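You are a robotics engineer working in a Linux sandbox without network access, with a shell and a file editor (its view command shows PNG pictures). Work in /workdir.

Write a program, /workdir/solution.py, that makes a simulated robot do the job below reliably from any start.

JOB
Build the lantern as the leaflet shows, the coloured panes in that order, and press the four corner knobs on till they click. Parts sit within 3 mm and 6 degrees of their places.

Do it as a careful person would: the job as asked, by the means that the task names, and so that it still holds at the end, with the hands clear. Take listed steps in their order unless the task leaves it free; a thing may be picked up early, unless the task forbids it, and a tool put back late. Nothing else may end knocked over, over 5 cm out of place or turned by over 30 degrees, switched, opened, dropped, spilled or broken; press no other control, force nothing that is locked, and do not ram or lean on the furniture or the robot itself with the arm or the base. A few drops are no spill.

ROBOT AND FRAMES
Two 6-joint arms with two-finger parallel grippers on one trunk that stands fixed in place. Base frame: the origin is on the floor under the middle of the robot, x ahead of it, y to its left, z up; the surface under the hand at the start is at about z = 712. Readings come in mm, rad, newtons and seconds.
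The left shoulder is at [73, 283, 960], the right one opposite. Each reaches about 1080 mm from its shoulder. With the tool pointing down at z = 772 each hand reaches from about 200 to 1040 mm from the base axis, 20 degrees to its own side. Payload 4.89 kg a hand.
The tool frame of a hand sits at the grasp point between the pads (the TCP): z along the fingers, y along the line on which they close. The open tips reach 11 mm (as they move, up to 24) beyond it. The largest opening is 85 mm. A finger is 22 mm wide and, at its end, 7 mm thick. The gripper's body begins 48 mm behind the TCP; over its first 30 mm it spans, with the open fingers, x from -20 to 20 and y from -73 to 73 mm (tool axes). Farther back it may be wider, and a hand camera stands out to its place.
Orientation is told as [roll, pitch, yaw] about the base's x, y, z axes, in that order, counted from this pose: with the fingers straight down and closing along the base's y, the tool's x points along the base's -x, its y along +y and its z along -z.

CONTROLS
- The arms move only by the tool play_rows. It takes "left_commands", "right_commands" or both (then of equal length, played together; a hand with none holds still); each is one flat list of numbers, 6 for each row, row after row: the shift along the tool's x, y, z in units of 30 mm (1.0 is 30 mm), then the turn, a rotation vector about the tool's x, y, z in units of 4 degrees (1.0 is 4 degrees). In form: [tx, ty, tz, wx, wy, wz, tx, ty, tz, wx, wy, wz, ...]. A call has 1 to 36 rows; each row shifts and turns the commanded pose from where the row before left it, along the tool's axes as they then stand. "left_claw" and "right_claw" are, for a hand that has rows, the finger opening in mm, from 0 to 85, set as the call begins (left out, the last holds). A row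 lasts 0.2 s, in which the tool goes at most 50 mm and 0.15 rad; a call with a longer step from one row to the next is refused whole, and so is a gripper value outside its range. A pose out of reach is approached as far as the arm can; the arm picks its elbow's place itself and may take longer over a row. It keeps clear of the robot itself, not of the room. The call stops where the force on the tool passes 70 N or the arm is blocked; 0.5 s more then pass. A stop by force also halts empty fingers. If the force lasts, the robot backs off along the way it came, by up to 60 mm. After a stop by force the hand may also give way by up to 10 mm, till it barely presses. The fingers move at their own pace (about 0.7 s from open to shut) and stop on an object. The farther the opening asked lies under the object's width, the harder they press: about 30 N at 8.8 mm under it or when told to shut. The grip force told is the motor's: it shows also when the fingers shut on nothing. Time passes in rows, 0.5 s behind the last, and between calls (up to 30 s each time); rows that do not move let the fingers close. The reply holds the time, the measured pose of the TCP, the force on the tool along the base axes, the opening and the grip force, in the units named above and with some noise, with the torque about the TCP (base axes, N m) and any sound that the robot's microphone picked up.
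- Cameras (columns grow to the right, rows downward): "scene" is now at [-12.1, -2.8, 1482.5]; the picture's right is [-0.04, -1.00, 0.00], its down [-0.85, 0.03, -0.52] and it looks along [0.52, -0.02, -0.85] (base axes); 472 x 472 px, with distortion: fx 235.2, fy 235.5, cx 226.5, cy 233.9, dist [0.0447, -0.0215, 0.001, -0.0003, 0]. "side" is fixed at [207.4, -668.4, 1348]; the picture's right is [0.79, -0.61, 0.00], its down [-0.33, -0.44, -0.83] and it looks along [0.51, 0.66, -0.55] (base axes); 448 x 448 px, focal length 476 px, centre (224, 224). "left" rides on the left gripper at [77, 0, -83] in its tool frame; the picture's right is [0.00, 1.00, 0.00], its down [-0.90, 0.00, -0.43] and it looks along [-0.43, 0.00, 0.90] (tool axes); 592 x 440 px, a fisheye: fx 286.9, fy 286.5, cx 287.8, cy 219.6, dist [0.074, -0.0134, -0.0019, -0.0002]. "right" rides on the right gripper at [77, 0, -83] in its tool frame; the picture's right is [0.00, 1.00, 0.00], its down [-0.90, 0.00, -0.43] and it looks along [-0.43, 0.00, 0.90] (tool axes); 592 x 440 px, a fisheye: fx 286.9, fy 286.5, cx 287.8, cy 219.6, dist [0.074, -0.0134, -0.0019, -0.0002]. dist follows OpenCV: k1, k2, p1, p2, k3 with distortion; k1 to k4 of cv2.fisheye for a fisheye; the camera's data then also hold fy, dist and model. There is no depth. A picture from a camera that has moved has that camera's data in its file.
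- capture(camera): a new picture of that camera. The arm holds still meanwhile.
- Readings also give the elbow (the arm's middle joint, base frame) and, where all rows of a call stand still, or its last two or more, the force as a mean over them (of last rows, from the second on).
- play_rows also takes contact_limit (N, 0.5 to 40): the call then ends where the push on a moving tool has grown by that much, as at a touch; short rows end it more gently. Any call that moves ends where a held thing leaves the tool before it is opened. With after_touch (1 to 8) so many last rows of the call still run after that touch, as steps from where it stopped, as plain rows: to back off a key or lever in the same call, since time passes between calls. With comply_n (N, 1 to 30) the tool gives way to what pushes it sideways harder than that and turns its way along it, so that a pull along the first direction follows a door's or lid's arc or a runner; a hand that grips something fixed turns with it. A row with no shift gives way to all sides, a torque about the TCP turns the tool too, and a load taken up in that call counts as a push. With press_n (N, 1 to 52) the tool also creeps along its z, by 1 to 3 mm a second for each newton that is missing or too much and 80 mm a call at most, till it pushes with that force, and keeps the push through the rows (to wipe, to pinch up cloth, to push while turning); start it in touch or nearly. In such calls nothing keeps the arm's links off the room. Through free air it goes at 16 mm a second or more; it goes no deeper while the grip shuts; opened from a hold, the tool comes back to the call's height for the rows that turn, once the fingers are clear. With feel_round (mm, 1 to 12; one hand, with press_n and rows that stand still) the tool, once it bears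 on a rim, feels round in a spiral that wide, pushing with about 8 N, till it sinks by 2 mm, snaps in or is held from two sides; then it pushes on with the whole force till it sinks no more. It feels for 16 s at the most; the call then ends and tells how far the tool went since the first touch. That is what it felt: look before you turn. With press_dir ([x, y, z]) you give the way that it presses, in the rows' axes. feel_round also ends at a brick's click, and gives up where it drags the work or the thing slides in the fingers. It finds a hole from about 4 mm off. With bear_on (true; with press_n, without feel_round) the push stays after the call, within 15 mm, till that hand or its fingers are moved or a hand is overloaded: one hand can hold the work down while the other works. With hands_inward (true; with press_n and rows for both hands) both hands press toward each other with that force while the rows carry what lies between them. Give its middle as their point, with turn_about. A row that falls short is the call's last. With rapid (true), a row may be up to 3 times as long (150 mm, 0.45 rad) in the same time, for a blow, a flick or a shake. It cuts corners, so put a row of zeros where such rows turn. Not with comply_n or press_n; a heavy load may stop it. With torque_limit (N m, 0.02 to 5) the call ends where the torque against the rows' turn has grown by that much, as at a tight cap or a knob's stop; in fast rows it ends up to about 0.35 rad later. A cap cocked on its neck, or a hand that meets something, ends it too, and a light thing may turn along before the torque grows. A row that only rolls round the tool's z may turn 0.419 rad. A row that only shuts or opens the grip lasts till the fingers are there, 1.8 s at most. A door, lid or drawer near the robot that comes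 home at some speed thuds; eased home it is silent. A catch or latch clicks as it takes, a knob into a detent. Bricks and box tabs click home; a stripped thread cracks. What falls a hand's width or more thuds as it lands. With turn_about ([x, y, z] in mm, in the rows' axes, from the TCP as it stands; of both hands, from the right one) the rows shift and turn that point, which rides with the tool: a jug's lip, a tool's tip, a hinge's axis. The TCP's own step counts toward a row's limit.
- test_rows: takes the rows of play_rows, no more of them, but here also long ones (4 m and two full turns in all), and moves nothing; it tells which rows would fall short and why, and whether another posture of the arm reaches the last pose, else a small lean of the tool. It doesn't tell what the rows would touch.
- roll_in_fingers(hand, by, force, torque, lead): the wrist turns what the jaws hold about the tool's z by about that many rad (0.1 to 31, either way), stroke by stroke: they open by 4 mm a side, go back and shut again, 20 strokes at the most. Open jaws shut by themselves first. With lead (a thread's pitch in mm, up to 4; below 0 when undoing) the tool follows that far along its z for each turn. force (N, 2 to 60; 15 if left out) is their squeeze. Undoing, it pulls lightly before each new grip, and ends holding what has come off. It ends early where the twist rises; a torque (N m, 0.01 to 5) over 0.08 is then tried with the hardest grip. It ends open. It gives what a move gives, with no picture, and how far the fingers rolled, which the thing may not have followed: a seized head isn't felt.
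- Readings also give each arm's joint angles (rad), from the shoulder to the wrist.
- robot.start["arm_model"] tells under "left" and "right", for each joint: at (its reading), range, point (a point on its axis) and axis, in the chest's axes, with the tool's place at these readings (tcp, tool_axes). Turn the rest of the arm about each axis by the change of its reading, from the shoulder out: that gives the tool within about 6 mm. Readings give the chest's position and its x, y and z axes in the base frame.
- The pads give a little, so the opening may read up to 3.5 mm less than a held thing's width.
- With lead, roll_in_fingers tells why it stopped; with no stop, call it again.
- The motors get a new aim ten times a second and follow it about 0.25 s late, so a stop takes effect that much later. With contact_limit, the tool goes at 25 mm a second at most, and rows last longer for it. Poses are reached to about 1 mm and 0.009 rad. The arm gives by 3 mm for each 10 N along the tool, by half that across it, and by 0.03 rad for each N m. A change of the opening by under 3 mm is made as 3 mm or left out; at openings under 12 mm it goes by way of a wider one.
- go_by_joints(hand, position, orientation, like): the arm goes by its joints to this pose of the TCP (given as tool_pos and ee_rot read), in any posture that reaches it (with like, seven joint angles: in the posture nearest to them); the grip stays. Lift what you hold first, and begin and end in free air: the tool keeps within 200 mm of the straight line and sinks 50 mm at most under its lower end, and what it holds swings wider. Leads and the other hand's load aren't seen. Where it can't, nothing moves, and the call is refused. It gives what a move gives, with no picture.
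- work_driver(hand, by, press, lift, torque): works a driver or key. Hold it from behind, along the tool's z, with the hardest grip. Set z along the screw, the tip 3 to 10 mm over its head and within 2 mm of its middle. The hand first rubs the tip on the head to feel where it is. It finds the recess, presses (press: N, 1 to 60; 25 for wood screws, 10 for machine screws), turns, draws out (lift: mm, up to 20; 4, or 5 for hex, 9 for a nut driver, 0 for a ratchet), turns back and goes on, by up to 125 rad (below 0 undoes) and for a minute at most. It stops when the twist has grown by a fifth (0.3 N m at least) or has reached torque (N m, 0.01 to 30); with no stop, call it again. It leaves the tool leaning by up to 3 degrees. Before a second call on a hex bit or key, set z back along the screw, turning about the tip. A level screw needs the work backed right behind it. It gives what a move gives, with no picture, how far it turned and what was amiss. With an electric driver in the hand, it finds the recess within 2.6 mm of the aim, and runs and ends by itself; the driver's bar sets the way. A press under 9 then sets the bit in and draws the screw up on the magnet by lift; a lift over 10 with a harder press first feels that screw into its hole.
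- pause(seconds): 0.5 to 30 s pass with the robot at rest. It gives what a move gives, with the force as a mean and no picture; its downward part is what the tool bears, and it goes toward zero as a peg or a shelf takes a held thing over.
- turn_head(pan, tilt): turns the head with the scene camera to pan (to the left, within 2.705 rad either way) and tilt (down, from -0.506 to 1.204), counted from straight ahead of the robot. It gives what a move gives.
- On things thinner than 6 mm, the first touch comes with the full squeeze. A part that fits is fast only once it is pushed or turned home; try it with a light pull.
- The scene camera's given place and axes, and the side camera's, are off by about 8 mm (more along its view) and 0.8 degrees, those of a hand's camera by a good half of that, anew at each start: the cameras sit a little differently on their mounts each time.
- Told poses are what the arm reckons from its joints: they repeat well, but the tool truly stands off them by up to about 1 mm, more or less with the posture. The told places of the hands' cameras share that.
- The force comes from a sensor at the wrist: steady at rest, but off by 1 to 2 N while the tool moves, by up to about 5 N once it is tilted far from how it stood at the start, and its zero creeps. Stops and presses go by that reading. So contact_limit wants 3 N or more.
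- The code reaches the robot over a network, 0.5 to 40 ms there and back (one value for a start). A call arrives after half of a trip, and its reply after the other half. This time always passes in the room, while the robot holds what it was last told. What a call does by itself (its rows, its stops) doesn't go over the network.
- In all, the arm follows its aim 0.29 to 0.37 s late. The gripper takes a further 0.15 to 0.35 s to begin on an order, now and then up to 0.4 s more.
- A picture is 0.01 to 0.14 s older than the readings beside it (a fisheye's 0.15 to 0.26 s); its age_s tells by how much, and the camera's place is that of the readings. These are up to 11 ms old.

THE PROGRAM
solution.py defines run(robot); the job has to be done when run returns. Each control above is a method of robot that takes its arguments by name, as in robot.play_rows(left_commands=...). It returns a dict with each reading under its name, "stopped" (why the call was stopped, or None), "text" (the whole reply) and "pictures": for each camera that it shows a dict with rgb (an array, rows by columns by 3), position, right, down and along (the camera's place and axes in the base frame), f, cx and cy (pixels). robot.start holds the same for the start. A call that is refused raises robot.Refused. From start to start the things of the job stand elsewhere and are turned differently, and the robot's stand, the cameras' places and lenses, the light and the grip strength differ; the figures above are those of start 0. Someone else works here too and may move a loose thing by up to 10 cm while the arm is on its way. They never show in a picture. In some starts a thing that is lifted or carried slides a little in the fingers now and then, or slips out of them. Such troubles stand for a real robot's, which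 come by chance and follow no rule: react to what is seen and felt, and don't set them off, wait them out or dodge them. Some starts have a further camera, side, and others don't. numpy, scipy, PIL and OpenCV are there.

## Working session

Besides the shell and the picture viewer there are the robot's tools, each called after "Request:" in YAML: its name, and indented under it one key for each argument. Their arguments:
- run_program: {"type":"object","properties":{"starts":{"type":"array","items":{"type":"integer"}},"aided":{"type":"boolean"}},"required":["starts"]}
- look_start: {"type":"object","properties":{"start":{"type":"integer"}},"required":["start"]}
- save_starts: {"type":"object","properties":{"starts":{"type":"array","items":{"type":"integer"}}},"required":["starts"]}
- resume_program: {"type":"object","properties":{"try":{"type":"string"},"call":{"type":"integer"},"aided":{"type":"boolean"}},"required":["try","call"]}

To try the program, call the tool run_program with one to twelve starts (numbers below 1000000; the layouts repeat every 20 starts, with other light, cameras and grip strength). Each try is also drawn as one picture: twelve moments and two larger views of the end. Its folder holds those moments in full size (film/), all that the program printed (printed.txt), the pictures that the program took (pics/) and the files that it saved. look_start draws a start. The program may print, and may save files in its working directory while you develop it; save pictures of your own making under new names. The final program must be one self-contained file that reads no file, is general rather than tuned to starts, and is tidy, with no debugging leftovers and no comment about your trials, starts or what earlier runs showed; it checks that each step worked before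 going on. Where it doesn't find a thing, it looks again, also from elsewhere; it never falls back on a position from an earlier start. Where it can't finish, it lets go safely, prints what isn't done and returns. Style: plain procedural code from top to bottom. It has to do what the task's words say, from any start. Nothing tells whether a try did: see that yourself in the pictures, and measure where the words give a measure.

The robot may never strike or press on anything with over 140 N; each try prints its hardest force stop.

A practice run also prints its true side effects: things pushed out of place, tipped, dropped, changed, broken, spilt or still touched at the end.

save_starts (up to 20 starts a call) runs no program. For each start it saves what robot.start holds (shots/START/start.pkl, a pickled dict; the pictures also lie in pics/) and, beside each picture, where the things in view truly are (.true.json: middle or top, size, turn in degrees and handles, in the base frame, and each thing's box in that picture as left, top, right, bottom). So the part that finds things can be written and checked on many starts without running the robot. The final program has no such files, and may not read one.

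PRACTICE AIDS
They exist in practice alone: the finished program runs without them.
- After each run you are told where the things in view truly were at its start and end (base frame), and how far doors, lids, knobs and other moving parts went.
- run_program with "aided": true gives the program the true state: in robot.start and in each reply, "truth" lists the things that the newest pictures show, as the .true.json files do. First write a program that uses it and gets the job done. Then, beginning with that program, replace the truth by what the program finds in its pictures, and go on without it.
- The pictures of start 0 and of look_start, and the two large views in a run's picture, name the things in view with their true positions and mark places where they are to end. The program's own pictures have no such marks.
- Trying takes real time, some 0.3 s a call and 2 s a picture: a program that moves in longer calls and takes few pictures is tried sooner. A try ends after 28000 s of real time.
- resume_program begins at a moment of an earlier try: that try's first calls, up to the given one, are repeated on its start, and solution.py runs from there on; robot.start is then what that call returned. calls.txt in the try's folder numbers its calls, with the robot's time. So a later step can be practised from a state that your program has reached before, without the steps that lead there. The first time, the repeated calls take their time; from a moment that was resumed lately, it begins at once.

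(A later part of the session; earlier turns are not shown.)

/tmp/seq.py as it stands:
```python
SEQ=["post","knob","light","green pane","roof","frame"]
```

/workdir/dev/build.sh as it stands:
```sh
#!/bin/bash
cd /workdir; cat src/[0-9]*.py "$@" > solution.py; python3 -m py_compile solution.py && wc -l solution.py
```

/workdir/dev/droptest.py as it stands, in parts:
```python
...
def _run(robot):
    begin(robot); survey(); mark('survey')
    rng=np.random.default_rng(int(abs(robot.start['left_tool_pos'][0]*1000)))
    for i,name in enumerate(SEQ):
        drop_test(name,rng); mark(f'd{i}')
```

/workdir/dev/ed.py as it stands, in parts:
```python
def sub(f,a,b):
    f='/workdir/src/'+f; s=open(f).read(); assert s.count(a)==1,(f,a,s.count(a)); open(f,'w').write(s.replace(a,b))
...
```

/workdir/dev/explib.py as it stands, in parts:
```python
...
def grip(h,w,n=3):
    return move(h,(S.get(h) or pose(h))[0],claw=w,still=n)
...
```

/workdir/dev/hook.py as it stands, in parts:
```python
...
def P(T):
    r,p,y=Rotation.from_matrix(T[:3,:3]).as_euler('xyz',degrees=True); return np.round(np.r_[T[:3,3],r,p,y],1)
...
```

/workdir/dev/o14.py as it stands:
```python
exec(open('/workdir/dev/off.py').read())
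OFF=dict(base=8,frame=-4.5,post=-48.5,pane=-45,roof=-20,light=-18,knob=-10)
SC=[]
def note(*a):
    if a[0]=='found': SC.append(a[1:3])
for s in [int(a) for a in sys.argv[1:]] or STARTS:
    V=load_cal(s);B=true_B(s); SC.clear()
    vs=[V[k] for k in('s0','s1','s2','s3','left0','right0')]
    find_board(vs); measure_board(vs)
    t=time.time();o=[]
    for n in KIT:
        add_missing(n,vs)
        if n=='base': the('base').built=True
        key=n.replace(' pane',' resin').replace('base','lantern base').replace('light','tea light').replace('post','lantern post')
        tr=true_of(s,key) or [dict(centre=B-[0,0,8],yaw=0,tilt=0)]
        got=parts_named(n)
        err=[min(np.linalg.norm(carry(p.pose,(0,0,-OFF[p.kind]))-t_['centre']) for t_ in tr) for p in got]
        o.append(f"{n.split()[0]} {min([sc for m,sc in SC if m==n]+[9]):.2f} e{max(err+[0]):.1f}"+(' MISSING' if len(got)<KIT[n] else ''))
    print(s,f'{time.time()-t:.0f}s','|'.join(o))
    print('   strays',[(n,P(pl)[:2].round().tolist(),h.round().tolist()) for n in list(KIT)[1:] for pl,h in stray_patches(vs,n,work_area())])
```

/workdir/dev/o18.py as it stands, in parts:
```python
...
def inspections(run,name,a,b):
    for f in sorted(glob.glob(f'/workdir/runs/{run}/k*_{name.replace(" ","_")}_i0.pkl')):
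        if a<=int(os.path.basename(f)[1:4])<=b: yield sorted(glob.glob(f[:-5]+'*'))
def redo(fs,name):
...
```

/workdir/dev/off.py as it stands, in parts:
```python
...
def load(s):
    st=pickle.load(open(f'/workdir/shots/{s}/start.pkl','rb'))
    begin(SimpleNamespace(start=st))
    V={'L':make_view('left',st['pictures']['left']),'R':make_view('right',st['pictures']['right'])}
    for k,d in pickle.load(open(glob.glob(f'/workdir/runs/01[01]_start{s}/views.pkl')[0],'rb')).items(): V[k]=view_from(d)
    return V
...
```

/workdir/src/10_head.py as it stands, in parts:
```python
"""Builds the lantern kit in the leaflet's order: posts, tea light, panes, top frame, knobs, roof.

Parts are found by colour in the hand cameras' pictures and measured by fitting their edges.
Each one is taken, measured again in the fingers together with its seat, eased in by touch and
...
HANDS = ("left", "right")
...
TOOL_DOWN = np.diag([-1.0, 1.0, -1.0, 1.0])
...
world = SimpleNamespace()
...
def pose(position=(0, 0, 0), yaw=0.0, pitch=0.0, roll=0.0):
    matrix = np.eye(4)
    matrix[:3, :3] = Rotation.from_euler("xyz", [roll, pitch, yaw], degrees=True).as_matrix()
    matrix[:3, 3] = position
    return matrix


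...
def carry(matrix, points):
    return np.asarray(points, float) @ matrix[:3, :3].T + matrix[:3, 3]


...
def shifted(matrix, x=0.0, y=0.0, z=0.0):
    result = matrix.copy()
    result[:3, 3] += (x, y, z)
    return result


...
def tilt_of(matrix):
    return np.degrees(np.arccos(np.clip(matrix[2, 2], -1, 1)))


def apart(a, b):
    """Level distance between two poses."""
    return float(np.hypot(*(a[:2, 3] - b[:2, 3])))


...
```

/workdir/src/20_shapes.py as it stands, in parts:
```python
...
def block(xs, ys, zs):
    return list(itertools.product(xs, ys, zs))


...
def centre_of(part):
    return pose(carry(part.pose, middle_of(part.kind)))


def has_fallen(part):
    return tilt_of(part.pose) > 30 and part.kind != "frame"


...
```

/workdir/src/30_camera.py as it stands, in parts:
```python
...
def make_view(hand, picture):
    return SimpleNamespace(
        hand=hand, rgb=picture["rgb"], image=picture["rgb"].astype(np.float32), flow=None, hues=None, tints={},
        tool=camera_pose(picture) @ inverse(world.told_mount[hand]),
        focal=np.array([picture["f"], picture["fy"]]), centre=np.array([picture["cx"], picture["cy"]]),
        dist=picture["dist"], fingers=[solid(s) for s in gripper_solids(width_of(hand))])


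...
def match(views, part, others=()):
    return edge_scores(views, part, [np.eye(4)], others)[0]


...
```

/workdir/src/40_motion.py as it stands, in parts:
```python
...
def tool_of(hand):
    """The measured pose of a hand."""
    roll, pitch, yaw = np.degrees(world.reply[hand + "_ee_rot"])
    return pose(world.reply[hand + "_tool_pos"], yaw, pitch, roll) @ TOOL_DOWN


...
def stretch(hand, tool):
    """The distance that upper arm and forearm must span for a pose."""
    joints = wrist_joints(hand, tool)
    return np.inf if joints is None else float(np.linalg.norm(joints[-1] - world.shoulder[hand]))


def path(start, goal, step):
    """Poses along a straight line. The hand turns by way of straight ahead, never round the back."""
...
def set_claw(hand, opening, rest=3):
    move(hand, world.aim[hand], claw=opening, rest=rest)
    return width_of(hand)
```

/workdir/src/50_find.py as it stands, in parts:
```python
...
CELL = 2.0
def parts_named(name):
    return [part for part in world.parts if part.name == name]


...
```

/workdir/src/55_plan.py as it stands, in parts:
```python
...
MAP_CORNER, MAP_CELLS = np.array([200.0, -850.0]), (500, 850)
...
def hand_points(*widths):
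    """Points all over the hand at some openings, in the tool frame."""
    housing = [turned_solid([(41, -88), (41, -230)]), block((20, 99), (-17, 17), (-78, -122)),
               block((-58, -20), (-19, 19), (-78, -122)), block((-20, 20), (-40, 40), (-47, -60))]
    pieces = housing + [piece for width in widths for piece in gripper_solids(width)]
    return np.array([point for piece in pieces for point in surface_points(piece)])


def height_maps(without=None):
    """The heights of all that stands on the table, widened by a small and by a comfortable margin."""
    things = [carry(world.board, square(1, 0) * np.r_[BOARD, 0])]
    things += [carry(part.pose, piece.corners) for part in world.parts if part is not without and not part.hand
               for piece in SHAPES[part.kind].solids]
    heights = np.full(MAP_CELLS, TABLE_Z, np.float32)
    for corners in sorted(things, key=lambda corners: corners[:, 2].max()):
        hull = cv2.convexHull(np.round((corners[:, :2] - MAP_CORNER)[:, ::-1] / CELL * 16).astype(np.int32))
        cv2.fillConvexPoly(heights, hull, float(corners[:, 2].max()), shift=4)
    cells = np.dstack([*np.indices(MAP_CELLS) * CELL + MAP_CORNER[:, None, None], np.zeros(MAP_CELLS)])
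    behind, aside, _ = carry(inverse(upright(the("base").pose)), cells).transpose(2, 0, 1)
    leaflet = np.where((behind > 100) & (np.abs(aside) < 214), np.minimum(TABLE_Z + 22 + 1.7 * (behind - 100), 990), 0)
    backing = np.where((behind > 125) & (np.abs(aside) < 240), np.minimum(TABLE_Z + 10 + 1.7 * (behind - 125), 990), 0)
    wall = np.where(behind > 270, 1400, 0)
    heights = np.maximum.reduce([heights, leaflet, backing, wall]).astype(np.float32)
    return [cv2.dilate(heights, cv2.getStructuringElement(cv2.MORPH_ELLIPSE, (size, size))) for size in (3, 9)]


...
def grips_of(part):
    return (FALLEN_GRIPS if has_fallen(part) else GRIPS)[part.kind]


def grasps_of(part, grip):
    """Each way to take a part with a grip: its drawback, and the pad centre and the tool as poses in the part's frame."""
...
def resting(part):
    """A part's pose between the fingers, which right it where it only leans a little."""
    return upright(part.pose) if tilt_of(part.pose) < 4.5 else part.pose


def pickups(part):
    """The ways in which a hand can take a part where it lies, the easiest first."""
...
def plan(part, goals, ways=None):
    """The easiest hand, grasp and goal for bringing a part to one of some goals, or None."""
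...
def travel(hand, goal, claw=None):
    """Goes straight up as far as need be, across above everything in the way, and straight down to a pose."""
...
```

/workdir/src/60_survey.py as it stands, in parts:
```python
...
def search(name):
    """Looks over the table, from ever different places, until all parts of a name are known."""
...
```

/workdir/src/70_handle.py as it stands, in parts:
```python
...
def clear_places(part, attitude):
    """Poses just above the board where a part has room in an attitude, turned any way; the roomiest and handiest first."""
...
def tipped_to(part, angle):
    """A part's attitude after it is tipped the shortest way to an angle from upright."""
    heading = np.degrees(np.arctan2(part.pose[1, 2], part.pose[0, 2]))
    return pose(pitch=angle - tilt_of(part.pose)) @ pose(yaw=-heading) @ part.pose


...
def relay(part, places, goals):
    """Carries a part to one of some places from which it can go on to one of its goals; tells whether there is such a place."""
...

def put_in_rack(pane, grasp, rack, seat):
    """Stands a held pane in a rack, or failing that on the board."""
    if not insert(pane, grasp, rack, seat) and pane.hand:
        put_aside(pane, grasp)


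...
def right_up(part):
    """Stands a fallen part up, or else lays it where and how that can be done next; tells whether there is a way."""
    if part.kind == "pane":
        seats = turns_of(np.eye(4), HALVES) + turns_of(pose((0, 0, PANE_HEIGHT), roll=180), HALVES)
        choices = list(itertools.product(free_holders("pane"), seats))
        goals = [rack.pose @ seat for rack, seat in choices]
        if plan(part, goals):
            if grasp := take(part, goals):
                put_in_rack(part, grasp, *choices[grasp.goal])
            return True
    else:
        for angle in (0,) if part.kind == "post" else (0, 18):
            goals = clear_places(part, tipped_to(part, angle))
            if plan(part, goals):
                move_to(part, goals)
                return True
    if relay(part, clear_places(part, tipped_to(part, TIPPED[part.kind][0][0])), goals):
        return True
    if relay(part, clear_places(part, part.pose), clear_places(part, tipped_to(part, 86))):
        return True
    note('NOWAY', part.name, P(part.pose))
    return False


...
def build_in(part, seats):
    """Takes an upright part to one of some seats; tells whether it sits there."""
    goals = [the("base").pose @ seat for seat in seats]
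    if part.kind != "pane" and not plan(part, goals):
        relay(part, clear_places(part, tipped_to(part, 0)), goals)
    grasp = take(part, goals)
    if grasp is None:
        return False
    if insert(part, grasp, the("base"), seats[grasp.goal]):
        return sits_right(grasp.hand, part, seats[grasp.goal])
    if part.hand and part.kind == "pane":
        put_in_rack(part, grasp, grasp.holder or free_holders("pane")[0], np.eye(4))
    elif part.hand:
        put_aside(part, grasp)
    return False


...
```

```bash
cd /workdir && cat > /tmp/e.py <<'E'
exec(open('/workdir/dev/ed.py').read())
sub('55_plan.py','TABLE_Z + 22 + 1.7 * (behind - 100)','TABLE_Z + 12 + 1.75 * (behind - 100)')
sub('70_handle.py','''def put_in_rack(''','''def make_room(part):
    """Moves a small loose part that lies close beside a part out of the way; tells whether there is one."""
    others = [other for other in world.parts if other.kind in ("knob", "light", "roof") and not other.built and other is not part]
    for other in sorted(others, key=lambda other: apart(other.pose, centre_of(part))):
        if apart(other.pose, centre_of(part)) < 80 and plan(other, places := clear_places(other, other.pose)):
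            note('room', other.name)
            move_to(other, places)
            look_again(other)
            return True
    return False


def put_in_rack(''')
sub('70_handle.py','''    if relay(part, clear_places(part, part.pose), clear_places(part, tipped_to(part, 86))):
        return True
''','''    if relay(part, clear_places(part, part.pose), clear_places(part, tipped_to(part, 86))) or make_room(part):
        return True
''')
sub('70_handle.py','''    if part.kind != "pane" and not plan(part, goals):
        relay(part, clear_places(part, tipped_to(part, 0)), goals)
''','''    if not plan(part, goals) and (part.kind == "pane" or not relay(part, clear_places(part, tipped_to(part, 0)), goals)):
        make_room(part)
''')
E
python3 /tmp/e.py
cat > dev/inject.py <<'E'
# dev only: lets parts fall somewhere on their way, to practise picking them up again
TRUTH=[[]]; RNG=[None]; DROPS=[0]
def look(hand):
    o=world.robot.capture(camera=hand); TRUTH[0]=o.get('truth',TRUTH[0])
    return make_view(hand,o['pictures'][hand])
def tell(name,near):
    key=name.replace(' pane',' resin').replace('light','tea light').replace('post','lantern post').replace('frame','top frame')
    T=TRUTH[0]; T=T.get('things',T) if isinstance(T,dict) else T
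    c=[t for t in T if key in t['name']]
    if c:
        t=min(c,key=lambda t:np.linalg.norm(np.array(t['centre'])-near)); note('TRUE',name,t['centre'],t['yaw'],t['tilt'],'EST',near)
_look_again=look_again
def look_again(part):
    old=list(world.parts); _look_again(part)
    for p in parts_named(part.name):
        if all(p is not q for q in old): tell(p.name,centre_of(p)[:3,3]); note('   tilt',tilt_of(p.pose))
_bring=bring_over
def bring_over(part,grasp,fixture,seat,entry):
    global go
    if RNG[0] is None: RNG[0]=np.random.default_rng(int(abs(world.robot.start['left_tool_pos'][0]*1000))+SALT)
    rng=RNG[0]
    if not fixture.built or hasattr(grasp,'tried') or DROPS[0]>=MAXD or rng.random()>PD[part.kind]:
        grasp.tried=True; return _bring(part,grasp,fixture,seat,entry)
    DROPS[0]+=1; hand=grasp.hand; legs=[]; _go=go
    go=lambda h,g,step=40.,**k: legs.append(g) or True
    travel(hand,shifted(fixture.pose@seat@grasp.tool,z=entry+34)); go=_go
    pts=[world.aim[hand]]+legs; dur=np.array([0.9+np.linalg.norm(a[:3,3]-b[:3,3])/170 for a,b in zip(pts,pts[1:])])
    t=rng.uniform(0,min(dur.sum(),TMAX))
    for a,b,d in zip(pts,pts[1:],dur):
        if t>=d: go(hand,b); t-=d
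        else:
            ps=path(a,b,3); go(hand,ps[int(np.clip((t-.3)/(d-.5),0,1)*(len(ps)-1))]); break
    note('DROPPED',part.name,P(tool_of(hand)@part.pose),'B',P(fixture.pose)[:2])
    set_claw(hand,min(85,grasp.grip.width+5),4); set_claw(hand,grasp.grip.shut,4)
    return False
E
echo 'SALT=0; MAXD=4; TMAX=4.0; PD=dict(post=.2,light=.3,pane=.25,frame=.25,knob=.25,roof=.3)' > /tmp/seq.py
cat > dev/sum.py <<'E'
import sys,re,glob
for d in sorted(glob.glob(f'/workdir/runs/{sys.argv[1]}_start*'),key=lambda d:int(d.split('start')[1])):
    L=open(d+'/log.txt').read().split('\n'); out=[];n=0;sl=0;hs=[];again=0
    for l in L:
        m=re.match(r'\[(\d+)\] +(\S+) ?(.*)',l)
        if not m: continue
        c,k,r=m.groups()
        if k=='take': n=0;hs=[];sl=0;se=0;hand=r.split(' left')[0]!=r
        if k=='probe': n+=1
        if k=='seated': se+=1
        if k=='held':
            hs.append(float(re.search(r' (-?\d\.\d+) ',' '+r).group(1))); sl=[float(x) for x in r.split('[')[-1].strip(' ]').split()]
        if k=='check':
            name=r.split(' 0')[0].split(' -0')[0]; sc=re.search(r'-?\d\.\d+',r).group(0)
            big=f" slid{np_}" if (np_:=[round(x) for x in sl] if sl and (max(map(abs,sl[:3]))>2 or max(map(abs,sl[3:]))>3) else '') else ''
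            out.append(f"{name[:2]}{'L' if hand else 'R'}{n}{'s%d'%se if se>1 else ''}{'(h%.2f)'%min(hs) if hs and min(hs)<.4 else ''}{'(c'+sc+')' if float(sc)<.47 else ''}{big.replace(', ',',')}")
        if k=='press': f=r.split()[0]
        if k=='!!' and 'snap' in r: out.append('*')
        elif k=='!!' and 'left the tool' in r: out.append(f'SLIP@{c}')
        elif k=='!!' and 'thud' in r and 'None' in r: pass
        elif k=='!!': out.append(f'!!{c}:'+re.sub(r"None|[{}']|hand out of reach, approached as far as the arm can",'',r)[:50])
        if k in('AGAIN','relay','room','NOWAY'): out.append(f'{k.lower()}@{c}')
        if k=='DROPPED': out.append(f'DROP {r[:2]}@{c}')
        if k=='TRUE': out.append('t'+r.split(' EST')[0].split()[-1])
        if k in('UNFINISHED','WRONG'): out.append(f'{k}@{c} {r}')
        if k=='MARK' and 'roof' in r: out.append('DONE '+c+' '+r[5:])
    print(d.split('start')[1]+':',' '.join(out))
E
cat > /tmp/o.py <<'E'
__name__='x'; exec(open('/workdir/dev/o18.py').read())
def move_to(part,places):
    g=plan(part,places); print('   MOVE',g.hand,round(g.cost,1),g.grip.width,P(resting(part)@g.tool@TOOL_DOWN),'->',P(places[g.goal]@g.tool@TOOL_DOWN),round(tilt_of(places[g.goal])))
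def take(part,goals): move_to(part,goals)
def look_again(p): pass
for r,m in [('020_start16','d1')]:
    vars(world).update(pickle.load(open(f'/workdir/runs/{r}/state_{m}.pkl','rb')))
    p=[q for q in world.parts if q.name.startswith('lost')][-1]; t=time.time(); print(r,p.name); print(right_up(p),round(time.time()-t))
for run,name,a,b in (('020_start5','green pane',335,342),):
    for fs in inspections(run,name,a,b):
        vs,p,spot=redo(fs,name)
        if p: t=time.time(); print(has_fallen(p) and right_up(p),round(time.time()-t), len(pickups(p)))
E
timeout 400 python3 -u /tmp/o.py 2>&1 | cut -c1-170; timeout 500 python3 dev/o14.py 2>&1 | tail -30 | cut -c1-200
```

```text
020_start16 lost knob
room roof
   MOVE right 0.0 20.0 [ 493.6  -186.62  774.14    0.      0.     28.45] -> [ 550.87 -474.92  780.67   -0.21    0.47   -1.56] 1
True 1
  stray green pane [ 835.08 -266.32] [67. 43.] 0.74 [ 791.78 -312.68  753.31   89.99   56.14  152.65] 90.0
found green pane 0.74 [ 791.78 -312.68  753.31   89.99   56.14  152.65]
020_start5/k341_green_pane_i0.pkl [ 773.08 -344.32  727.24] 14 1
NOWAY green pane [ 791.78 -312.68  753.31   89.99   56.14  152.65]
False 1 0
0 10s base 0.77 e1.0|frame 0.79 e1.4|blue 0.62 e0.8|green 0.57 e1.2|yellow 0.71 e1.2|red 0.60 e1.2|post 0.48 e1.2|roof 0.67 e0.2|light 0.75 e2.2|knob 0.39 e2.2
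   strays [('frame', [708.0, -50.0], [67.0, 67.0]), ('frame', [821.0, 338.0], [59.0, 24.0]), ('frame', [823.0, 243.0], [29.0, 22.0]), ('red pane', [814.0, -43.0], [8.0, 4.0]), ('post', [718.0, -49.0],
3 10s base 0.74 e1.5|frame 0.80 e1.8|blue 0.65 e1.6|green 0.59 e1.1|yellow 0.70 e1.1|red 0.68 e1.7|post 0.49 e1.3|roof 0.70 e1.9|light 0.79 e1.3|knob 0.40 e2.2
   strays [('frame', [758.0, -201.0], [67.0, 67.0]), ('frame', [865.0, 126.0], [114.0, 29.0]), ('frame', [737.0, -683.0], [42.0, 25.0]), ('post', [855.0, 104.0], [64.0, 28.0]), ('post', [872.0, 122.0]
5 10s base 0.80 e0.8|frame 0.75 e1.9|blue 0.67 e1.6|green 0.58 e1.9|yellow 0.67 e1.6|red 0.47 e1.8|post 0.49 e2.9|roof 0.40 e3.6|light 0.82 e0.5|knob 0.60 e2.0
   strays [('frame', [707.0, -200.0], [68.0, 68.0]), ('frame', [818.0, 95.0], [73.0, 22.0]), ('frame', [816.0, 194.0], [50.0, 25.0]), ('blue pane', [737.0, -534.0], [40.0, 5.0]), ('blue pane', [722.0,
6 10s base 0.73 e1.3|frame 0.60 e0.9|blue 0.59 e3.8|green 0.41 e2.6|yellow 0.58 e3.0|red 0.61 e4.9|post 0.44 e2.4|roof 0.55 e3.1|light 0.75 e2.0|knob 0.68 e2.3
   strays [('frame', [605.0, -51.0], [67.0, 67.0]), ('frame', [718.0, 240.0], [73.0, 18.0]), ('frame', [721.0, 347.0], [28.0, 23.0]), ('post', [692.0, 213.0], [23.0, 12.0]), ('post', [719.0, 272.0], [
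10 10s base 0.71 e0.7|frame 0.64 e1.2|blue 0.61 e1.7|green 0.51 e1.6|yellow 0.70 e1.4|red 0.60 e2.2|post 0.46 e2.1|roof 0.42 e4.0|light 0.76 e1.2|knob 0.38 e3.1
   strays [('frame', [656.0, -99.0], [68.0, 67.0]), ('frame', [772.0, 227.0], [113.0, 29.0]), ('frame', [782.0, -235.0], [26.0, 12.0]), ('post', [626.0, -51.0], [13.0, 8.0]), ('post', [668.0, -96.0], 
11 11s base 0.75 e1.5|frame 0.63 e0.8|blue 0.56 e2.1|green 0.52 e3.3|yellow 0.60 e2.6|red 0.57 e3.2|post 0.43 e1.7|roof 0.54 e2.8|light 0.77 e1.3|knob 0.42 e3.0
   strays [('frame', [608.0, -51.0], [68.0, 67.0]), ('frame', [536.0, -429.0], [21.0, 3.0]), ('frame', [711.0, 336.0], [61.0, 36.0]), ('post', [619.0, -50.0], [17.0, 9.0]), ('post', [597.0, -51.0], [1
13 9s base 0.78 e0.9|frame 0.68 e1.2|blue 0.68 e1.4|green 0.58 e1.3|yellow 0.71 e1.3|red 0.67 e1.6|post 0.50 e1.6|roof 0.61 e1.6|light 0.72 e0.8|knob 0.42 e3.2
   strays [('frame', [757.0, -150.0], [67.0, 67.0]), ('frame', [877.0, -394.0], [26.0, 16.0]), ('frame', [882.0, -278.0], [22.0, 12.0]), ('post', [735.0, -107.0], [24.0, 12.0]), ('post', [767.0, -149.
18 10s base 0.78 e0.8|frame 0.72 e1.2|blue 0.65 e1.8|green 0.54 e1.4|yellow 0.71 e1.7|red 0.58 e2.0|post 0.49 e1.6|roof 0.61 e1.9|light 0.81 e0.4|knob 0.70 e2.0
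   strays [('frame', [656.0, -101.0], [68.0, 67.0]), ('frame', [759.0, 224.0], [116.0, 36.0]), ('frame', [773.0, -342.0], [26.0, 20.0]), ('post', [650.0, -85.0], [56.0, 20.0]), ('post', [599.0, -85.0]
19 10s base 0.65 e1.8|frame 0.61 e0.7|blue 0.58 e3.3|green 0.55 e3.6|yellow 0.58 e2.8|red 0.54 e4.2|post 0.41 e5.1|roof 0.55 e3.4|light 0.72 e1.5|knob 0.35 e3.2 MISSING
   strays [('frame', [656.0, -2.0], [67.0, 67.0]), ('frame', [772.0, -245.0], [23.0, 21.0]), ('frame', [695.0, 390.0], [29.0, 14.0]), ('blue pane', [682.0, -335.0], [42.0, 4.0]), ('blue pane', [668.0,
```

```bash
cd /workdir && cat > /tmp/o.py <<'E'
__name__='x'; exec(open('/workdir/dev/o18.py').read())
for fs in inspections('020_start5','green pane',335,342):
    vs,p,spot=redo(fs,'green pane')
print(carry(p.pose,block((-42.5,42.5),(0,),(0,90))))
maps=height_maps(p); g=grips_of(p)[0]; pts=hand_points(g.width,g.opening); R=[]
for d,c,t in grasps_of(p,g):
    T=p.pose@t
    if tilt_of(T@TOOL_DOWN)>66: continue
    q=carry(T,pts); cells=np.round((q[:,:2]-MAP_CORNER)/CELL).astype(int); h=q[:,2]-maps[0][cells[:,0],cells[:,1]]
    R.append((h.min(),P(T@TOOL_DOWN),q[h.argmin()],pts[h.argmin()],[round(stretch(hh,T)) if stretch(hh,T)<1e9 else -1 for hh in HANDS]))
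for r in sorted(R,key=lambda r:-r[0])[:8]: print(*r)
E
timeout 400 python3 -u /tmp/o.py 2>&1 | cut -c1-170;  dev/build.sh dev/hook.py dev/inject.py /tmp/seq.py
```

```text
  stray green pane [ 835.08 -266.32] [67. 43.] 0.74 [ 791.78 -312.68  753.31   89.99   56.14  152.65] 90.0
found green pane 0.74 [ 791.78 -312.68  753.31   89.99   56.14  152.65]
020_start5/k341_green_pane_i0.pkl [ 773.08 -344.32  727.24] 16 1
[[ 812.81 -323.56  788.6 ]
 [ 854.16 -243.62  788.61]
 [ 770.75 -301.8   718.02]
 [ 812.09 -221.86  718.02]]
-39.28255814138754 [ 796.43 -323.65  766.98   46.23  -39.5    29.07] [ 856.66 -393.8   775.9 ] [-20.   -66.22 -62.  ] [1121, -1]
-39.28255814138754 [ 796.43 -323.65  766.98  -46.23   39.5  -150.93] [ 856.66 -393.8   775.9 ] [ 20.    66.22 -62.  ] [1121, -1]
-39.71956357192937 [ 781.58 -315.97  742.07  -46.23   39.5  -150.93] [ 841.82 -386.12  750.99] [ 20.    66.22 -62.  ] [1106, -1]
-42.34549167568946 [ 811.27 -331.33  791.89   46.23  -39.5    29.07] [ 871.51 -401.48  800.81] [-20.   -66.22 -62.  ] [1136, -1]
-42.34549167568946 [ 811.27 -331.33  791.89  -46.23   39.5  -150.93] [ 871.51 -401.48  800.81] [ 20.    66.22 -62.  ] [1136, -1]
-44.96410518574453 [ 783.06 -314.26  742.86  -43.5    35.96 -146.47] [ 847.05 -383.69  756.25] [ 20.    66.22 -65.64] [1104, 632]
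-46.23769341960315 [ 812.76 -329.62  792.69   43.5   -35.96   33.53] [ 876.65 -396.11  803.94] [-20.   -66.22 -62.  ] [1135, 664]
-46.23769341960315 [ 812.76 -329.62  792.69  -43.5    35.96 -146.47] [ 876.65 -396.11  803.94] [ 20.    66.22 -62.  ] [1135, 664]
1913 solution.py
```

Request:
run_program:
  starts: [21,24,26,28,29,34,35,37]
  aided: true

```text
start 21: the program ran to its end; ended at 2267 s after 1515 calls; force stops 0; side effects: none; picture: runs/021_start21/film.png
truly, at the start (base frame, mm): grooved lantern post middle [825.0, 280.0, 778.0], turned -90.0 degrees; grooved lantern post middle [825.0, 210.0, 778.0], turned -90.0 degrees; grooved lantern post middle [750.0, 280.0, 778.0], turned 0.0 degrees; grooved lantern post middle [750.0, 210.0, 778.0], turned 0.0 degrees; red resin pane middle [829.0, -355.0, 763.0], turned -90.0 degrees; yellow resin pane middle [759.0, -220.0, 763.0], turned -90.0 degrees; green resin pane middle [829.0, -220.0, 763.0], turned -90.0 degrees; blue resin pane middle [759.0, -355.0, 763.0], turned -90.0 degrees; battery tea light middle [674.0, 60.0, 736.0], turned 113.0 degrees; lantern top frame middle [640.0, -220.0, 730.0], turned -90.0 degrees; copper lantern roof middle [561.0, -432.0, 742.0], turned 109.0 degrees; corner knob middle [688.0, 345.0, 722.0], turned 148.0 degrees; corner knob middle [654.0, 8.0, 728.0], turned 59.0 degrees; corner knob middle [706.0, 158.0, 728.0], turned 29.0 degrees; corner knob middle [590.0, -21.0, 728.0], turned -2.0 degrees; lantern base middle [755.0, -50.0, 726.0], turned -90.0 degrees
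truly, at the end (base frame, mm): grooved lantern post middle [802.0, -96.0, 782.0], turned -89.0 degrees; grooved lantern post middle [708.0, -97.0, 782.0], turned -180.0 degrees; grooved lantern post middle [801.0, -2.0, 782.0], turned 1.0 degrees; grooved lantern post middle [707.0, -3.0, 782.0], turned 1.0 degrees; red resin pane middle [827.0, -355.0, 763.0], turned -90.0 degrees; yellow resin pane middle [757.0, -220.0, 763.0], turned -90.0 degrees; green resin pane middle [827.0, -220.0, 763.0], turned -90.0 degrees; blue resin pane middle [758.0, -356.0, 763.0], turned -90.0 degrees; battery tea light middle [754.0, -49.0, 747.0], turned 177.0 degrees; lantern top frame middle [639.0, -220.0, 730.0], turned -90.0 degrees; copper lantern roof middle [557.0, -433.0, 742.0], turned 108.0 degrees; corner knob middle [688.0, 345.0, 722.0], turned 148.0 degrees; corner knob middle [654.0, 8.0, 728.0], turned 59.0 degrees; corner knob middle [706.0, 158.0, 728.0], turned 29.0 degrees; corner knob middle [590.0, -21.0, 728.0], turned -2.0 degrees; left desk unit top drawer middle [534.0, 533.0, 603.0], slid to 0.0 (shut 0.0, open 313.0)
truly, parts that move: left desk unit top drawer slides from 0 (shut) to 313 (open) mm: 0 at the start, 0 to 0 on the way, 0 at the end
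Not finished: a blue pane would not go into its place

start 24: the program ran to its end; ended at 1801 s after 997 calls; force stops 0; side effects: none; picture: runs/021_start24/film.png
truly, at the start (base frame, mm): grooved lantern post middle [675.0, 280.0, 778.0], turned -90.0 degrees; grooved lantern post middle [675.0, 210.0, 778.0], turned -90.0 degrees; grooved lantern post middle [600.0, 280.0, 778.0], turned 0.0 degrees; grooved lantern post middle [600.0, 210.0, 778.0], turned 0.0 degrees; red resin pane middle [679.0, -355.0, 763.0], turned -90.0 degrees; yellow resin pane middle [609.0, -220.0, 763.0], turned -90.0 degrees; green resin pane middle [679.0, -220.0, 763.0], turned -90.0 degrees; blue resin pane middle [609.0, -355.0, 763.0], turned -90.0 degrees; battery tea light middle [437.0, 12.0, 736.0], turned 96.0 degrees; lantern top frame middle [490.0, -220.0, 730.0], turned -90.0 degrees; copper lantern roof middle [443.0, -100.0, 744.0], turned 93.0 degrees; corner knob middle [413.0, 327.0, 722.0], turned 60.0 degrees; corner knob middle [597.0, 325.0, 728.0], turned 45.0 degrees; corner knob middle [718.0, 219.0, 722.0], turned 96.0 degrees; corner knob middle [549.0, 203.0, 728.0], turned 112.0 degrees; twine roll middle [923.0, -161.0, 1034.0], turned -90.0 degrees
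truly, at the end (base frame, mm): grooved lantern post middle [556.0, -98.0, 782.0], turned 180.0 degrees; grooved lantern post middle [650.0, -98.0, 782.0], turned -90.0 degrees; grooved lantern post middle [651.0, -3.0, 782.0], turned 0.0 degrees; grooved lantern post middle [556.0, -3.0, 782.0], turned 90.0 degrees; red resin pane middle [556.0, -51.0, 779.0], turned -90.0 degrees; yellow resin pane middle [603.0, -98.0, 779.0], turned 0.0 degrees; green resin pane middle [650.0, -50.0, 779.0], turned -90.0 degrees; blue resin pane middle [603.0, -4.0, 779.0], turned -180.0 degrees; battery tea light middle [604.0, -51.0, 747.0], turned 55.0 degrees; lantern top frame middle [604.0, -50.0, 830.0], turned 0.0 degrees; copper lantern roof middle [442.0, -100.0, 744.0], turned 93.0 degrees; corner knob middle [413.0, 327.0, 722.0], turned 60.0 degrees; corner knob middle [650.0, -98.0, 845.0], turned 59.0 degrees; corner knob middle [556.0, -98.0, 845.0], turned 54.0 degrees; corner knob middle [473.0, 177.0, 728.0], turned -108.0 degrees
Not finished: a knob would not go into its place

start 26: the program ran to its end; ended at 1768 s after 1098 calls; force stops 0; side effects: none; picture: runs/021_start26/film.png
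truly, at the start (base frame, mm): grooved lantern post middle [675.0, 280.0, 778.0], turned -90.0 degrees; grooved lantern post middle [675.0, 210.0, 778.0], turned -90.0 degrees; grooved lantern post middle [600.0, 280.0, 778.0], turned 0.0 degrees; grooved lantern post middle [600.0, 210.0, 778.0], turned 0.0 degrees; red resin pane middle [679.0, -355.0, 763.0], turned -90.0 degrees; yellow resin pane middle [609.0, -220.0, 763.0], turned -90.0 degrees; green resin pane middle [679.0, -220.0, 763.0], turned -90.0 degrees; blue resin pane middle [609.0, -355.0, 763.0], turned -90.0 degrees; battery tea light middle [465.0, 53.0, 736.0], turned -89.0 degrees; lantern top frame middle [490.0, -220.0, 730.0], turned -90.0 degrees; copper lantern roof middle [451.0, -369.0, 744.0], turned 28.0 degrees; corner knob middle [607.0, 60.0, 728.0], turned 26.0 degrees; corner knob middle [563.0, 170.0, 728.0], turned -50.0 degrees; corner knob middle [506.0, 138.0, 728.0], turned 140.0 degrees; corner knob middle [482.0, -103.0, 728.0], turned 145.0 degrees; felt pen middle [913.0, 236.0, 1010.0], turned -100.0 degrees
truly, at the end (base frame, mm): grooved lantern post middle [558.0, -97.0, 782.0], turned -180.0 degrees; grooved lantern post middle [652.0, -97.0, 782.0], turned -90.0 degrees; grooved lantern post middle [652.0, -3.0, 782.0], turned 0.0 degrees; grooved lantern post middle [557.0, -3.0, 782.0], turned 0.0 degrees; red resin pane middle [682.0, -355.0, 763.0], turned -90.0 degrees; yellow resin pane middle [607.0, -220.0, 763.0], turned -90.0 degrees; green resin pane middle [677.0, -220.0, 763.0], turned -90.0 degrees; blue resin pane middle [546.0, -336.0, 719.0], turned -16.0 degrees; battery tea light middle [605.0, -49.0, 747.0], turned -125.0 degrees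; lantern top frame middle [489.0, -220.0, 730.0], turned -90.0 degrees; copper lantern roof middle [450.0, -369.0, 744.0], turned 27.0 degrees; corner knob middle [607.0, 60.0, 728.0], turned 26.0 degrees; corner knob middle [563.0, 170.0, 728.0], turned -50.0 degrees; corner knob middle [506.0, 138.0, 728.0], turned 140.0 degrees; corner knob middle [482.0, -103.0, 728.0], turned 145.0 degrees
Not finished: a blue pane would not go into its place

start 28: the program ran to its end; ended at 30 s after 20 calls; force stops 0; side effects: none; picture: runs/021_start28/film.png
truly, at the start (base frame, mm): grooved lantern post middle [825.0, 180.0, 778.0], turned -90.0 degrees; grooved lantern post middle [825.0, 110.0, 778.0], turned -90.0 degrees; grooved lantern post middle [750.0, 180.0, 778.0], turned 0.0 degrees; grooved lantern post middle [750.0, 110.0, 778.0], turned 0.0 degrees; red resin pane middle [829.0, -455.0, 763.0], turned -90.0 degrees; yellow resin pane middle [759.0, -320.0, 763.0], turned -90.0 degrees; green resin pane middle [829.0, -320.0, 763.0], turned -90.0 degrees; blue resin pane middle [759.0, -455.0, 763.0], turned -90.0 degrees; battery tea light middle [692.0, 47.0, 736.0], turned 135.0 degrees; lantern top frame middle [640.0, -320.0, 730.0], turned -90.0 degrees; copper lantern roof middle [593.0, -201.0, 744.0], turned -94.0 degrees; corner knob middle [563.0, 147.0, 722.0], turned -27.0 degrees; corner knob middle [645.0, -111.0, 728.0], turned -107.0 degrees; corner knob middle [730.0, -49.0, 728.0], turned 66.0 degrees; corner knob middle [643.0, -17.0, 728.0], turned -103.0 degrees; lantern project board middle [715.0, -150.0, 724.0], turned -90.0 degrees
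truly, at the end (base frame, mm): grooved lantern post middle [825.0, 180.0, 778.0], turned -90.0 degrees; grooved lantern post middle [825.0, 110.0, 778.0], turned -90.0 degrees; grooved lantern post middle [750.0, 180.0, 778.0], turned 0.0 degrees; grooved lantern post middle [750.0, 110.0, 778.0], turned 0.0 degrees; red resin pane middle [829.0, -455.0, 763.0], turned -90.0 degrees; yellow resin pane middle [759.0, -320.0, 763.0], turned -90.0 degrees; green resin pane middle [829.0, -320.0, 763.0], turned -90.0 degrees; blue resin pane middle [759.0, -455.0, 763.0], turned -90.0 degrees; battery tea light middle [692.0, 47.0, 736.0], turned 135.0 degrees; lantern top frame middle [640.0, -320.0, 730.0], turned -90.0 degrees; copper lantern roof middle [593.0, -201.0, 744.0], turned -94.0 degrees; corner knob middle [563.0, 147.0, 722.0], turned -27.0 degrees; corner knob middle [645.0, -111.0, 728.0], turned -107.0 degrees; corner knob middle [730.0, -49.0, 728.0], turned 66.0 degrees; corner knob middle [643.0, -17.0, 728.0], turned -103.0 degrees; left desk unit top drawer middle [534.0, 433.0, 603.0], slid to 0.0 (shut 0.0, open 313.0)
truly, parts that move: left desk unit top drawer slides from 0 (shut) to 313 (open) mm: 0 at the start, 0 to 0 on the way, 0 at the end
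Not finished: the right camera could not be calibrated on the base

start 29: the program ran to its end; ended at 2061 s after 1033 calls; force stops 0; side effects: none; picture: runs/021_start29/film.png
truly, at the start (base frame, mm): grooved lantern post middle [825.0, 230.0, 778.0], turned -90.0 degrees; grooved lantern post middle [825.0, 160.0, 778.0], turned -90.0 degrees; grooved lantern post middle [750.0, 230.0, 778.0], turned 0.0 degrees; grooved lantern post middle [750.0, 160.0, 778.0], turned 0.0 degrees; red resin pane middle [829.0, -405.0, 763.0], turned -90.0 degrees; yellow resin pane middle [759.0, -270.0, 763.0], turned -90.0 degrees; green resin pane middle [829.0, -270.0, 763.0], turned -90.0 degrees; blue resin pane middle [759.0, -405.0, 763.0], turned -90.0 degrees; battery tea light middle [715.0, 274.0, 736.0], turned -173.0 degrees; lantern top frame middle [640.0, -270.0, 730.0], turned -90.0 degrees; copper lantern roof middle [685.0, -390.0, 744.0], turned -7.0 degrees; corner knob middle [869.0, 221.0, 722.0], turned 13.0 degrees; corner knob middle [564.0, -115.0, 722.0], turned 35.0 degrees; corner knob middle [640.0, 195.0, 728.0], turned -36.0 degrees; corner knob middle [745.0, -199.0, 728.0], turned 83.0 degrees; lantern project board middle [715.0, -100.0, 724.0], turned -90.0 degrees
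truly, at the end (base frame, mm): grooved lantern post middle [705.0, -150.0, 783.0], turned 180.0 degrees; grooved lantern post middle [804.0, -53.0, 783.0], turned 0.0 degrees; grooved lantern post middle [803.0, -150.0, 783.0], turned -91.0 degrees; grooved lantern post middle [645.0, -52.0, 735.0], turned 179.0 degrees; red resin pane middle [729.0, -105.0, 779.0], turned -123.0 degrees; yellow resin pane middle [753.0, -150.0, 779.0], turned -180.0 degrees; green resin pane middle [803.0, -101.0, 779.0], turned -91.0 degrees; blue resin pane middle [755.0, -65.0, 779.0], turned -164.0 degrees; battery tea light middle [754.0, -101.0, 747.0], turned -147.0 degrees; lantern top frame middle [714.0, -9.0, 746.0], turned -167.0 degrees; copper lantern roof middle [683.0, -390.0, 744.0], turned -7.0 degrees; corner knob middle [403.0, 108.0, 721.0], turned -2.0 degrees; corner knob middle [564.0, -115.0, 722.0], turned 35.0 degrees; corner knob middle [640.0, 195.0, 728.0], turned -36.0 degrees; corner knob middle [358.0, 360.0, 721.0], turned -171.0 degrees; left desk unit top drawer middle [533.0, 483.0, 603.0], slid to 0.0 (shut 0.0, open 313.0)
truly, parts that move: left desk unit top drawer slides from 0 (shut) to 313 (open) mm: 0 at the start, 0 to 0 on the way, 0 at the end; middle desk unit top drawer slides from 0 (shut) to 313 (open) mm: 0 at the start, 0 to 0 on the way, 0 at the end
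Not finished: a knob did not click

start 34: the program ran to its end; ended at 1845 s after 1143 calls; force stops 0; side effects: none; picture: runs/021_start34/film.png
truly, at the start (base frame, mm): grooved lantern post middle [675.0, 280.0, 778.0], turned -90.0 degrees; grooved lantern post middle [675.0, 210.0, 778.0], turned -90.0 degrees; grooved lantern post middle [600.0, 280.0, 778.0], turned 0.0 degrees; grooved lantern post middle [600.0, 210.0, 778.0], turned 0.0 degrees; red resin pane middle [679.0, -355.0, 763.0], turned -90.0 degrees; yellow resin pane middle [609.0, -220.0, 763.0], turned -90.0 degrees; green resin pane middle [679.0, -220.0, 763.0], turned -90.0 degrees; blue resin pane middle [609.0, -355.0, 763.0], turned -90.0 degrees; battery tea light middle [532.0, 141.0, 736.0], turned 18.0 degrees; lantern top frame middle [490.0, -220.0, 730.0], turned -90.0 degrees; copper lantern roof middle [428.0, -353.0, 744.0], turned 179.0 degrees; corner knob middle [572.0, 326.0, 728.0], turned 62.0 degrees; corner knob middle [622.0, 326.0, 728.0], turned 104.0 degrees; corner knob middle [599.0, 59.0, 728.0], turned -132.0 degrees; corner knob middle [441.0, 297.0, 728.0], turned 65.0 degrees; twine roll middle [923.0, -161.0, 1034.0], turned -90.0 degrees
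truly, at the end (base frame, mm): grooved lantern post middle [557.0, -96.0, 782.0], turned -180.0 degrees; grooved lantern post middle [651.0, -96.0, 782.0], turned -90.0 degrees; grooved lantern post middle [651.0, -2.0, 782.0], turned 0.0 degrees; grooved lantern post middle [557.0, -2.0, 782.0], turned 0.0 degrees; red resin pane middle [678.0, -355.0, 763.0], turned -90.0 degrees; yellow resin pane middle [612.0, -220.0, 763.0], turned -90.0 degrees; green resin pane middle [678.0, -220.0, 763.0], turned -90.0 degrees; blue resin pane middle [610.0, -361.0, 763.0], turned 90.0 degrees; battery tea light middle [605.0, -49.0, 747.0], turned -27.0 degrees; lantern top frame middle [490.0, -220.0, 730.0], turned -90.0 degrees; copper lantern roof middle [428.0, -353.0, 744.0], turned 179.0 degrees; corner knob middle [572.0, 326.0, 728.0], turned 62.0 degrees; corner knob middle [622.0, 326.0, 728.0], turned 104.0 degrees; corner knob middle [599.0, 59.0, 728.0], turned -132.0 degrees; corner knob middle [441.0, 297.0, 728.0], turned 65.0 degrees
Not finished: a blue pane would not go into its place

start 35: the program ran to its end; ended at 605 s after 220 calls; force stops 0; side effects: none; picture: runs/021_start35/film.png
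truly, at the start (base frame, mm): grooved lantern post middle [775.0, 280.0, 778.0], turned -90.0 degrees; grooved lantern post middle [775.0, 210.0, 778.0], turned -90.0 degrees; grooved lantern post middle [700.0, 280.0, 778.0], turned 0.0 degrees; grooved lantern post middle [700.0, 210.0, 778.0], turned 0.0 degrees; red resin pane middle [779.0, -355.0, 763.0], turned -90.0 degrees; yellow resin pane middle [709.0, -220.0, 763.0], turned -90.0 degrees; green resin pane middle [779.0, -220.0, 763.0], turned -90.0 degrees; blue resin pane middle [709.0, -355.0, 763.0], turned -90.0 degrees; battery tea light middle [604.0, 212.0, 736.0], turned 115.0 degrees; lantern top frame middle [590.0, -220.0, 730.0], turned -90.0 degrees; copper lantern roof middle [514.0, -406.0, 742.0], turned 179.0 degrees; corner knob middle [740.0, 344.0, 722.0], turned 6.0 degrees; corner knob middle [546.0, -3.0, 728.0], turned 17.0 degrees; corner knob middle [631.0, 305.0, 728.0], turned -121.0 degrees; corner knob middle [597.0, 5.0, 728.0], turned 4.0 degrees; coloured pencil middle [1010.0, -401.0, 1020.0], turned -133.0 degrees
truly, at the end (base frame, mm): grooved lantern post middle [775.0, 280.0, 778.0], turned -90.0 degrees; grooved lantern post middle [775.0, 210.0, 778.0], turned -90.0 degrees; grooved lantern post middle [611.0, 101.0, 727.0], turned 149.0 degrees; grooved lantern post middle [700.0, 210.0, 778.0], turned 0.0 degrees; red resin pane middle [779.0, -355.0, 763.0], turned -90.0 degrees; yellow resin pane middle [709.0, -220.0, 763.0], turned -90.0 degrees; green resin pane middle [779.0, -220.0, 763.0], turned -90.0 degrees; blue resin pane middle [709.0, -355.0, 763.0], turned -90.0 degrees; battery tea light middle [604.0, 212.0, 736.0], turned 115.0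 degrees; lantern top frame middle [590.0, -220.0, 730.0], turned -90.0 degrees; copper lantern roof middle [514.0, -406.0, 742.0], turned 179.0 degrees; corner knob middle [740.0, 344.0, 722.0], turned 6.0 degrees; corner knob middle [546.0, -3.0, 728.0], turned 17.0 degrees; corner knob middle [631.0, 305.0, 728.0], turned -121.0 degrees; corner knob middle [597.0, 5.0, 728.0], turned 4.0 degrees
truly, parts that move: left desk unit top drawer slides from 0 (shut) to 313 (open) mm: 0 at the start, 0 to 0 on the way, 0 at the end
Not finished: a post would not go into its place

start 37: the program ran to its end; ended at 2116 s after 1182 calls; force stops 0; side effects: none; picture: runs/021_start37/film.png
truly, at the start (base frame, mm): grooved lantern post middle [725.0, 280.0, 778.0], turned -90.0 degrees; grooved lantern post middle [725.0, 210.0, 778.0], turned -90.0 degrees; grooved lantern post middle [650.0, 280.0, 778.0], turned 0.0 degrees; grooved lantern post middle [650.0, 210.0, 778.0], turned 0.0 degrees; red resin pane middle [729.0, -355.0, 763.0], turned -90.0 degrees; yellow resin pane middle [659.0, -220.0, 763.0], turned -90.0 degrees; green resin pane middle [729.0, -220.0, 763.0], turned -90.0 degrees; blue resin pane middle [659.0, -355.0, 763.0], turned -90.0 degrees; battery tea light middle [587.0, 93.0, 736.0], turned 81.0 degrees; lantern top frame middle [540.0, -220.0, 730.0], turned -90.0 degrees; copper lantern roof middle [498.0, -409.0, 744.0], turned 155.0 degrees; corner knob middle [666.0, 319.0, 728.0], turned -108.0 degrees; corner knob middle [604.0, 212.0, 728.0], turned 160.0 degrees; corner knob middle [461.0, 249.0, 722.0], turned 166.0 degrees; corner knob middle [643.0, 103.0, 728.0], turned -168.0 degrees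; coloured pencil middle [960.0, -363.0, 1020.0], turned -167.0 degrees
truly, at the end (base frame, mm): grooved lantern post middle [608.0, -98.0, 782.0], turned -179.0 degrees; grooved lantern post middle [702.0, -96.0, 782.0], turned -89.0 degrees; grooved lantern post middle [701.0, -2.0, 782.0], turned 1.0 degrees; grooved lantern post middle [547.0, -4.0, 735.0], turned -179.0 degrees; red resin pane middle [608.0, -51.0, 779.0], turned -90.0 degrees; yellow resin pane middle [655.0, -97.0, 779.0], turned -179.0 degrees; green resin pane middle [701.0, -49.0, 779.0], turned -89.0 degrees; blue resin pane middle [654.0, -3.0, 779.0], turned -178.0 degrees; battery tea light middle [654.0, -50.0, 747.0], turned 40.0 degrees; lantern top frame middle [655.0, -51.0, 831.0], turned 1.0 degrees; copper lantern roof middle [497.0, -409.0, 744.0], turned 155.0 degrees; corner knob middle [608.0, -98.0, 845.0], turned 149.0 degrees; corner knob middle [702.0, -97.0, 846.0], turned 83.0 degrees; corner knob middle [608.0, -4.0, 844.0], turned 122.0 degrees; corner knob middle [701.0, -2.0, 846.0], turned 179.0 degrees
truly, parts that move: middle desk unit top drawer slides from 0 (shut) to 313 (open) mm: 0 at the start, 0 to 0 on the way, 0 at the end
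Not finished: a knob did not click
```

```bash
cd /workdir; python3 dev/sum.py 021 | cut -c1-900
```

```text
21: poL1 poL1 slid[-2,0,2,0,1,0] poL1 DROP po@125 again@129 t0 poL1 liL1 DROP bl@204 again@208 t3 again@319 t4 again@432 t0 again@580 t4 again@701 t3 again@815 t1 again@928 t1 again@1045 t1 again@1162 t1 again@1276 t4 again@1393 t1 again@1507 t1 UNFINISHED@1513 a blue pane would not go into its place
24: poL1 poL1 DROP po@97 again@101 t0 poR1 poL1 liR1 blR1 slid[5,0,0,0,0,0] SLIP@226 again@229 t4 grR1 slid[2,0,6,0,1,0] again@369 t0 yeL1 reR1 DROP fr@447 again@451 t0 frL1 slid[0,0,8,0,0,0] again@489 t0 again@499 t0 again@509 t0 again@519 t0 again@529 t0 again@539 t0 knL1 * knL1(h0.38) * again@713 t0 DROP kn@733 again@737 t81 relay@743 again@755 t81 relay@764 again@784 t81 SLIP@810 again@812 t180 relay@818 again@838 t81 again@859 t81 again@885 t151 relay@892 again@911 t81 again@936 t151 relay@943 again@962 t108 again@988 t0 UNFINISHED@995 a knob would not go into its place
26: poL1 poL1 slid[-1,0,2,0,0,0] poL1 DROP po@124 again@128 t0 poR2 liR1 DROP bl@206 again@210 t3 again@327 t2 again@440 t4 again@610 t2 SLIP@627 again@630 t55 again@664 t0 again@784 t4 again@899 t4 again@1018 t1 DROP bl@1035 again@1039 t90 relay@1051 SLIP@1065 again@1067 t90 relay@1074 SLIP@1088 again@1090 t90 UNFINISHED@1097 a blue pane would not go into its place
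28: UNFINISHED@19 the right camera could not be calibrated on the base
29: DROP po@57 again@61 t0 DROP po@85 again@89 t90 relay@101 again@119 t90 again@144 t0 poR13 SLIP@236 again@239 t90 again@250 t90 again@276 t0 poR1 slid[0,0,2,0,0,0] poL1 poL2 liL1 again@396 t2 SLIP@507 again@510 t4 blR2s5(c0.0) slid[3,0,14,-1,-3,0] blR2s5(c-0.06) slid[3,0,14,-1,-3,0] blR2s5(c0.0) slid[3,0,14,-1,-3,0] again@564 t101 relay@576 again@600 t90 relay@607 again@630 t90 relay@637 again@653 t90 again@693 t180 DROP bl@711 again@715 t118 again@753 t180 DROP bl@770 again@774 t90 again@810 t0 blR1 grR1 yeR1 slid[3,0,2,0,0,0] reR1 frR1 again@950 t0 knL1 * knR1 !!1017: heard: pop UNFINISHED@1031 a knob did not click
34: poL1 poL1 poL1 poL1 liR1 again@267 t1 again@382 t0 DROP bl@399 again@403 t12 again@432 t0 again@546 t2 again@665 t1 again@779 t0 again@895 t1 DROP bl@912 again@916 t90 again@967 t106 again@1007 t180 again@1136 t180 UNFINISHED@1142 a blue pane would not go into its place
35: DROP po@48 again@52 t90 relay@65 SLIP@78 again@80 t90 relay@87 again@107 t90 again@125 t90 again@141 t90 again@151 t90 again@161 t90 again@171 t90 again@181 t90 again@191 t90 again@201 t90 again@211 t90 UNFINISHED@218 a post would not go into its place
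37: poL1 poL1 poL2 DROP po@128 again@132 t0 poR1 slid[0,0,3,0,-1,0] liR1 again@233 t2 again@245 t2 again@257 t2 DROP bl@277 again@281 t99 again@352 t180 again@464 t180 again@591 t180 blR3s9 grR1 yeR1 reR2 frL1 knL1 * knR15(h0.39) * DROP kn@910 again@914 t151 relay@926 again@946 t151 relay@953 again@972 t85 again@998 t180 relay@1005 again@1023 t81 again@1049 t180 relay@1056 again@1075 t108 again@1101 t0 knL1 * knL1 !!1167: heard: pop UNFINISHED@1180 a knob did not click
```

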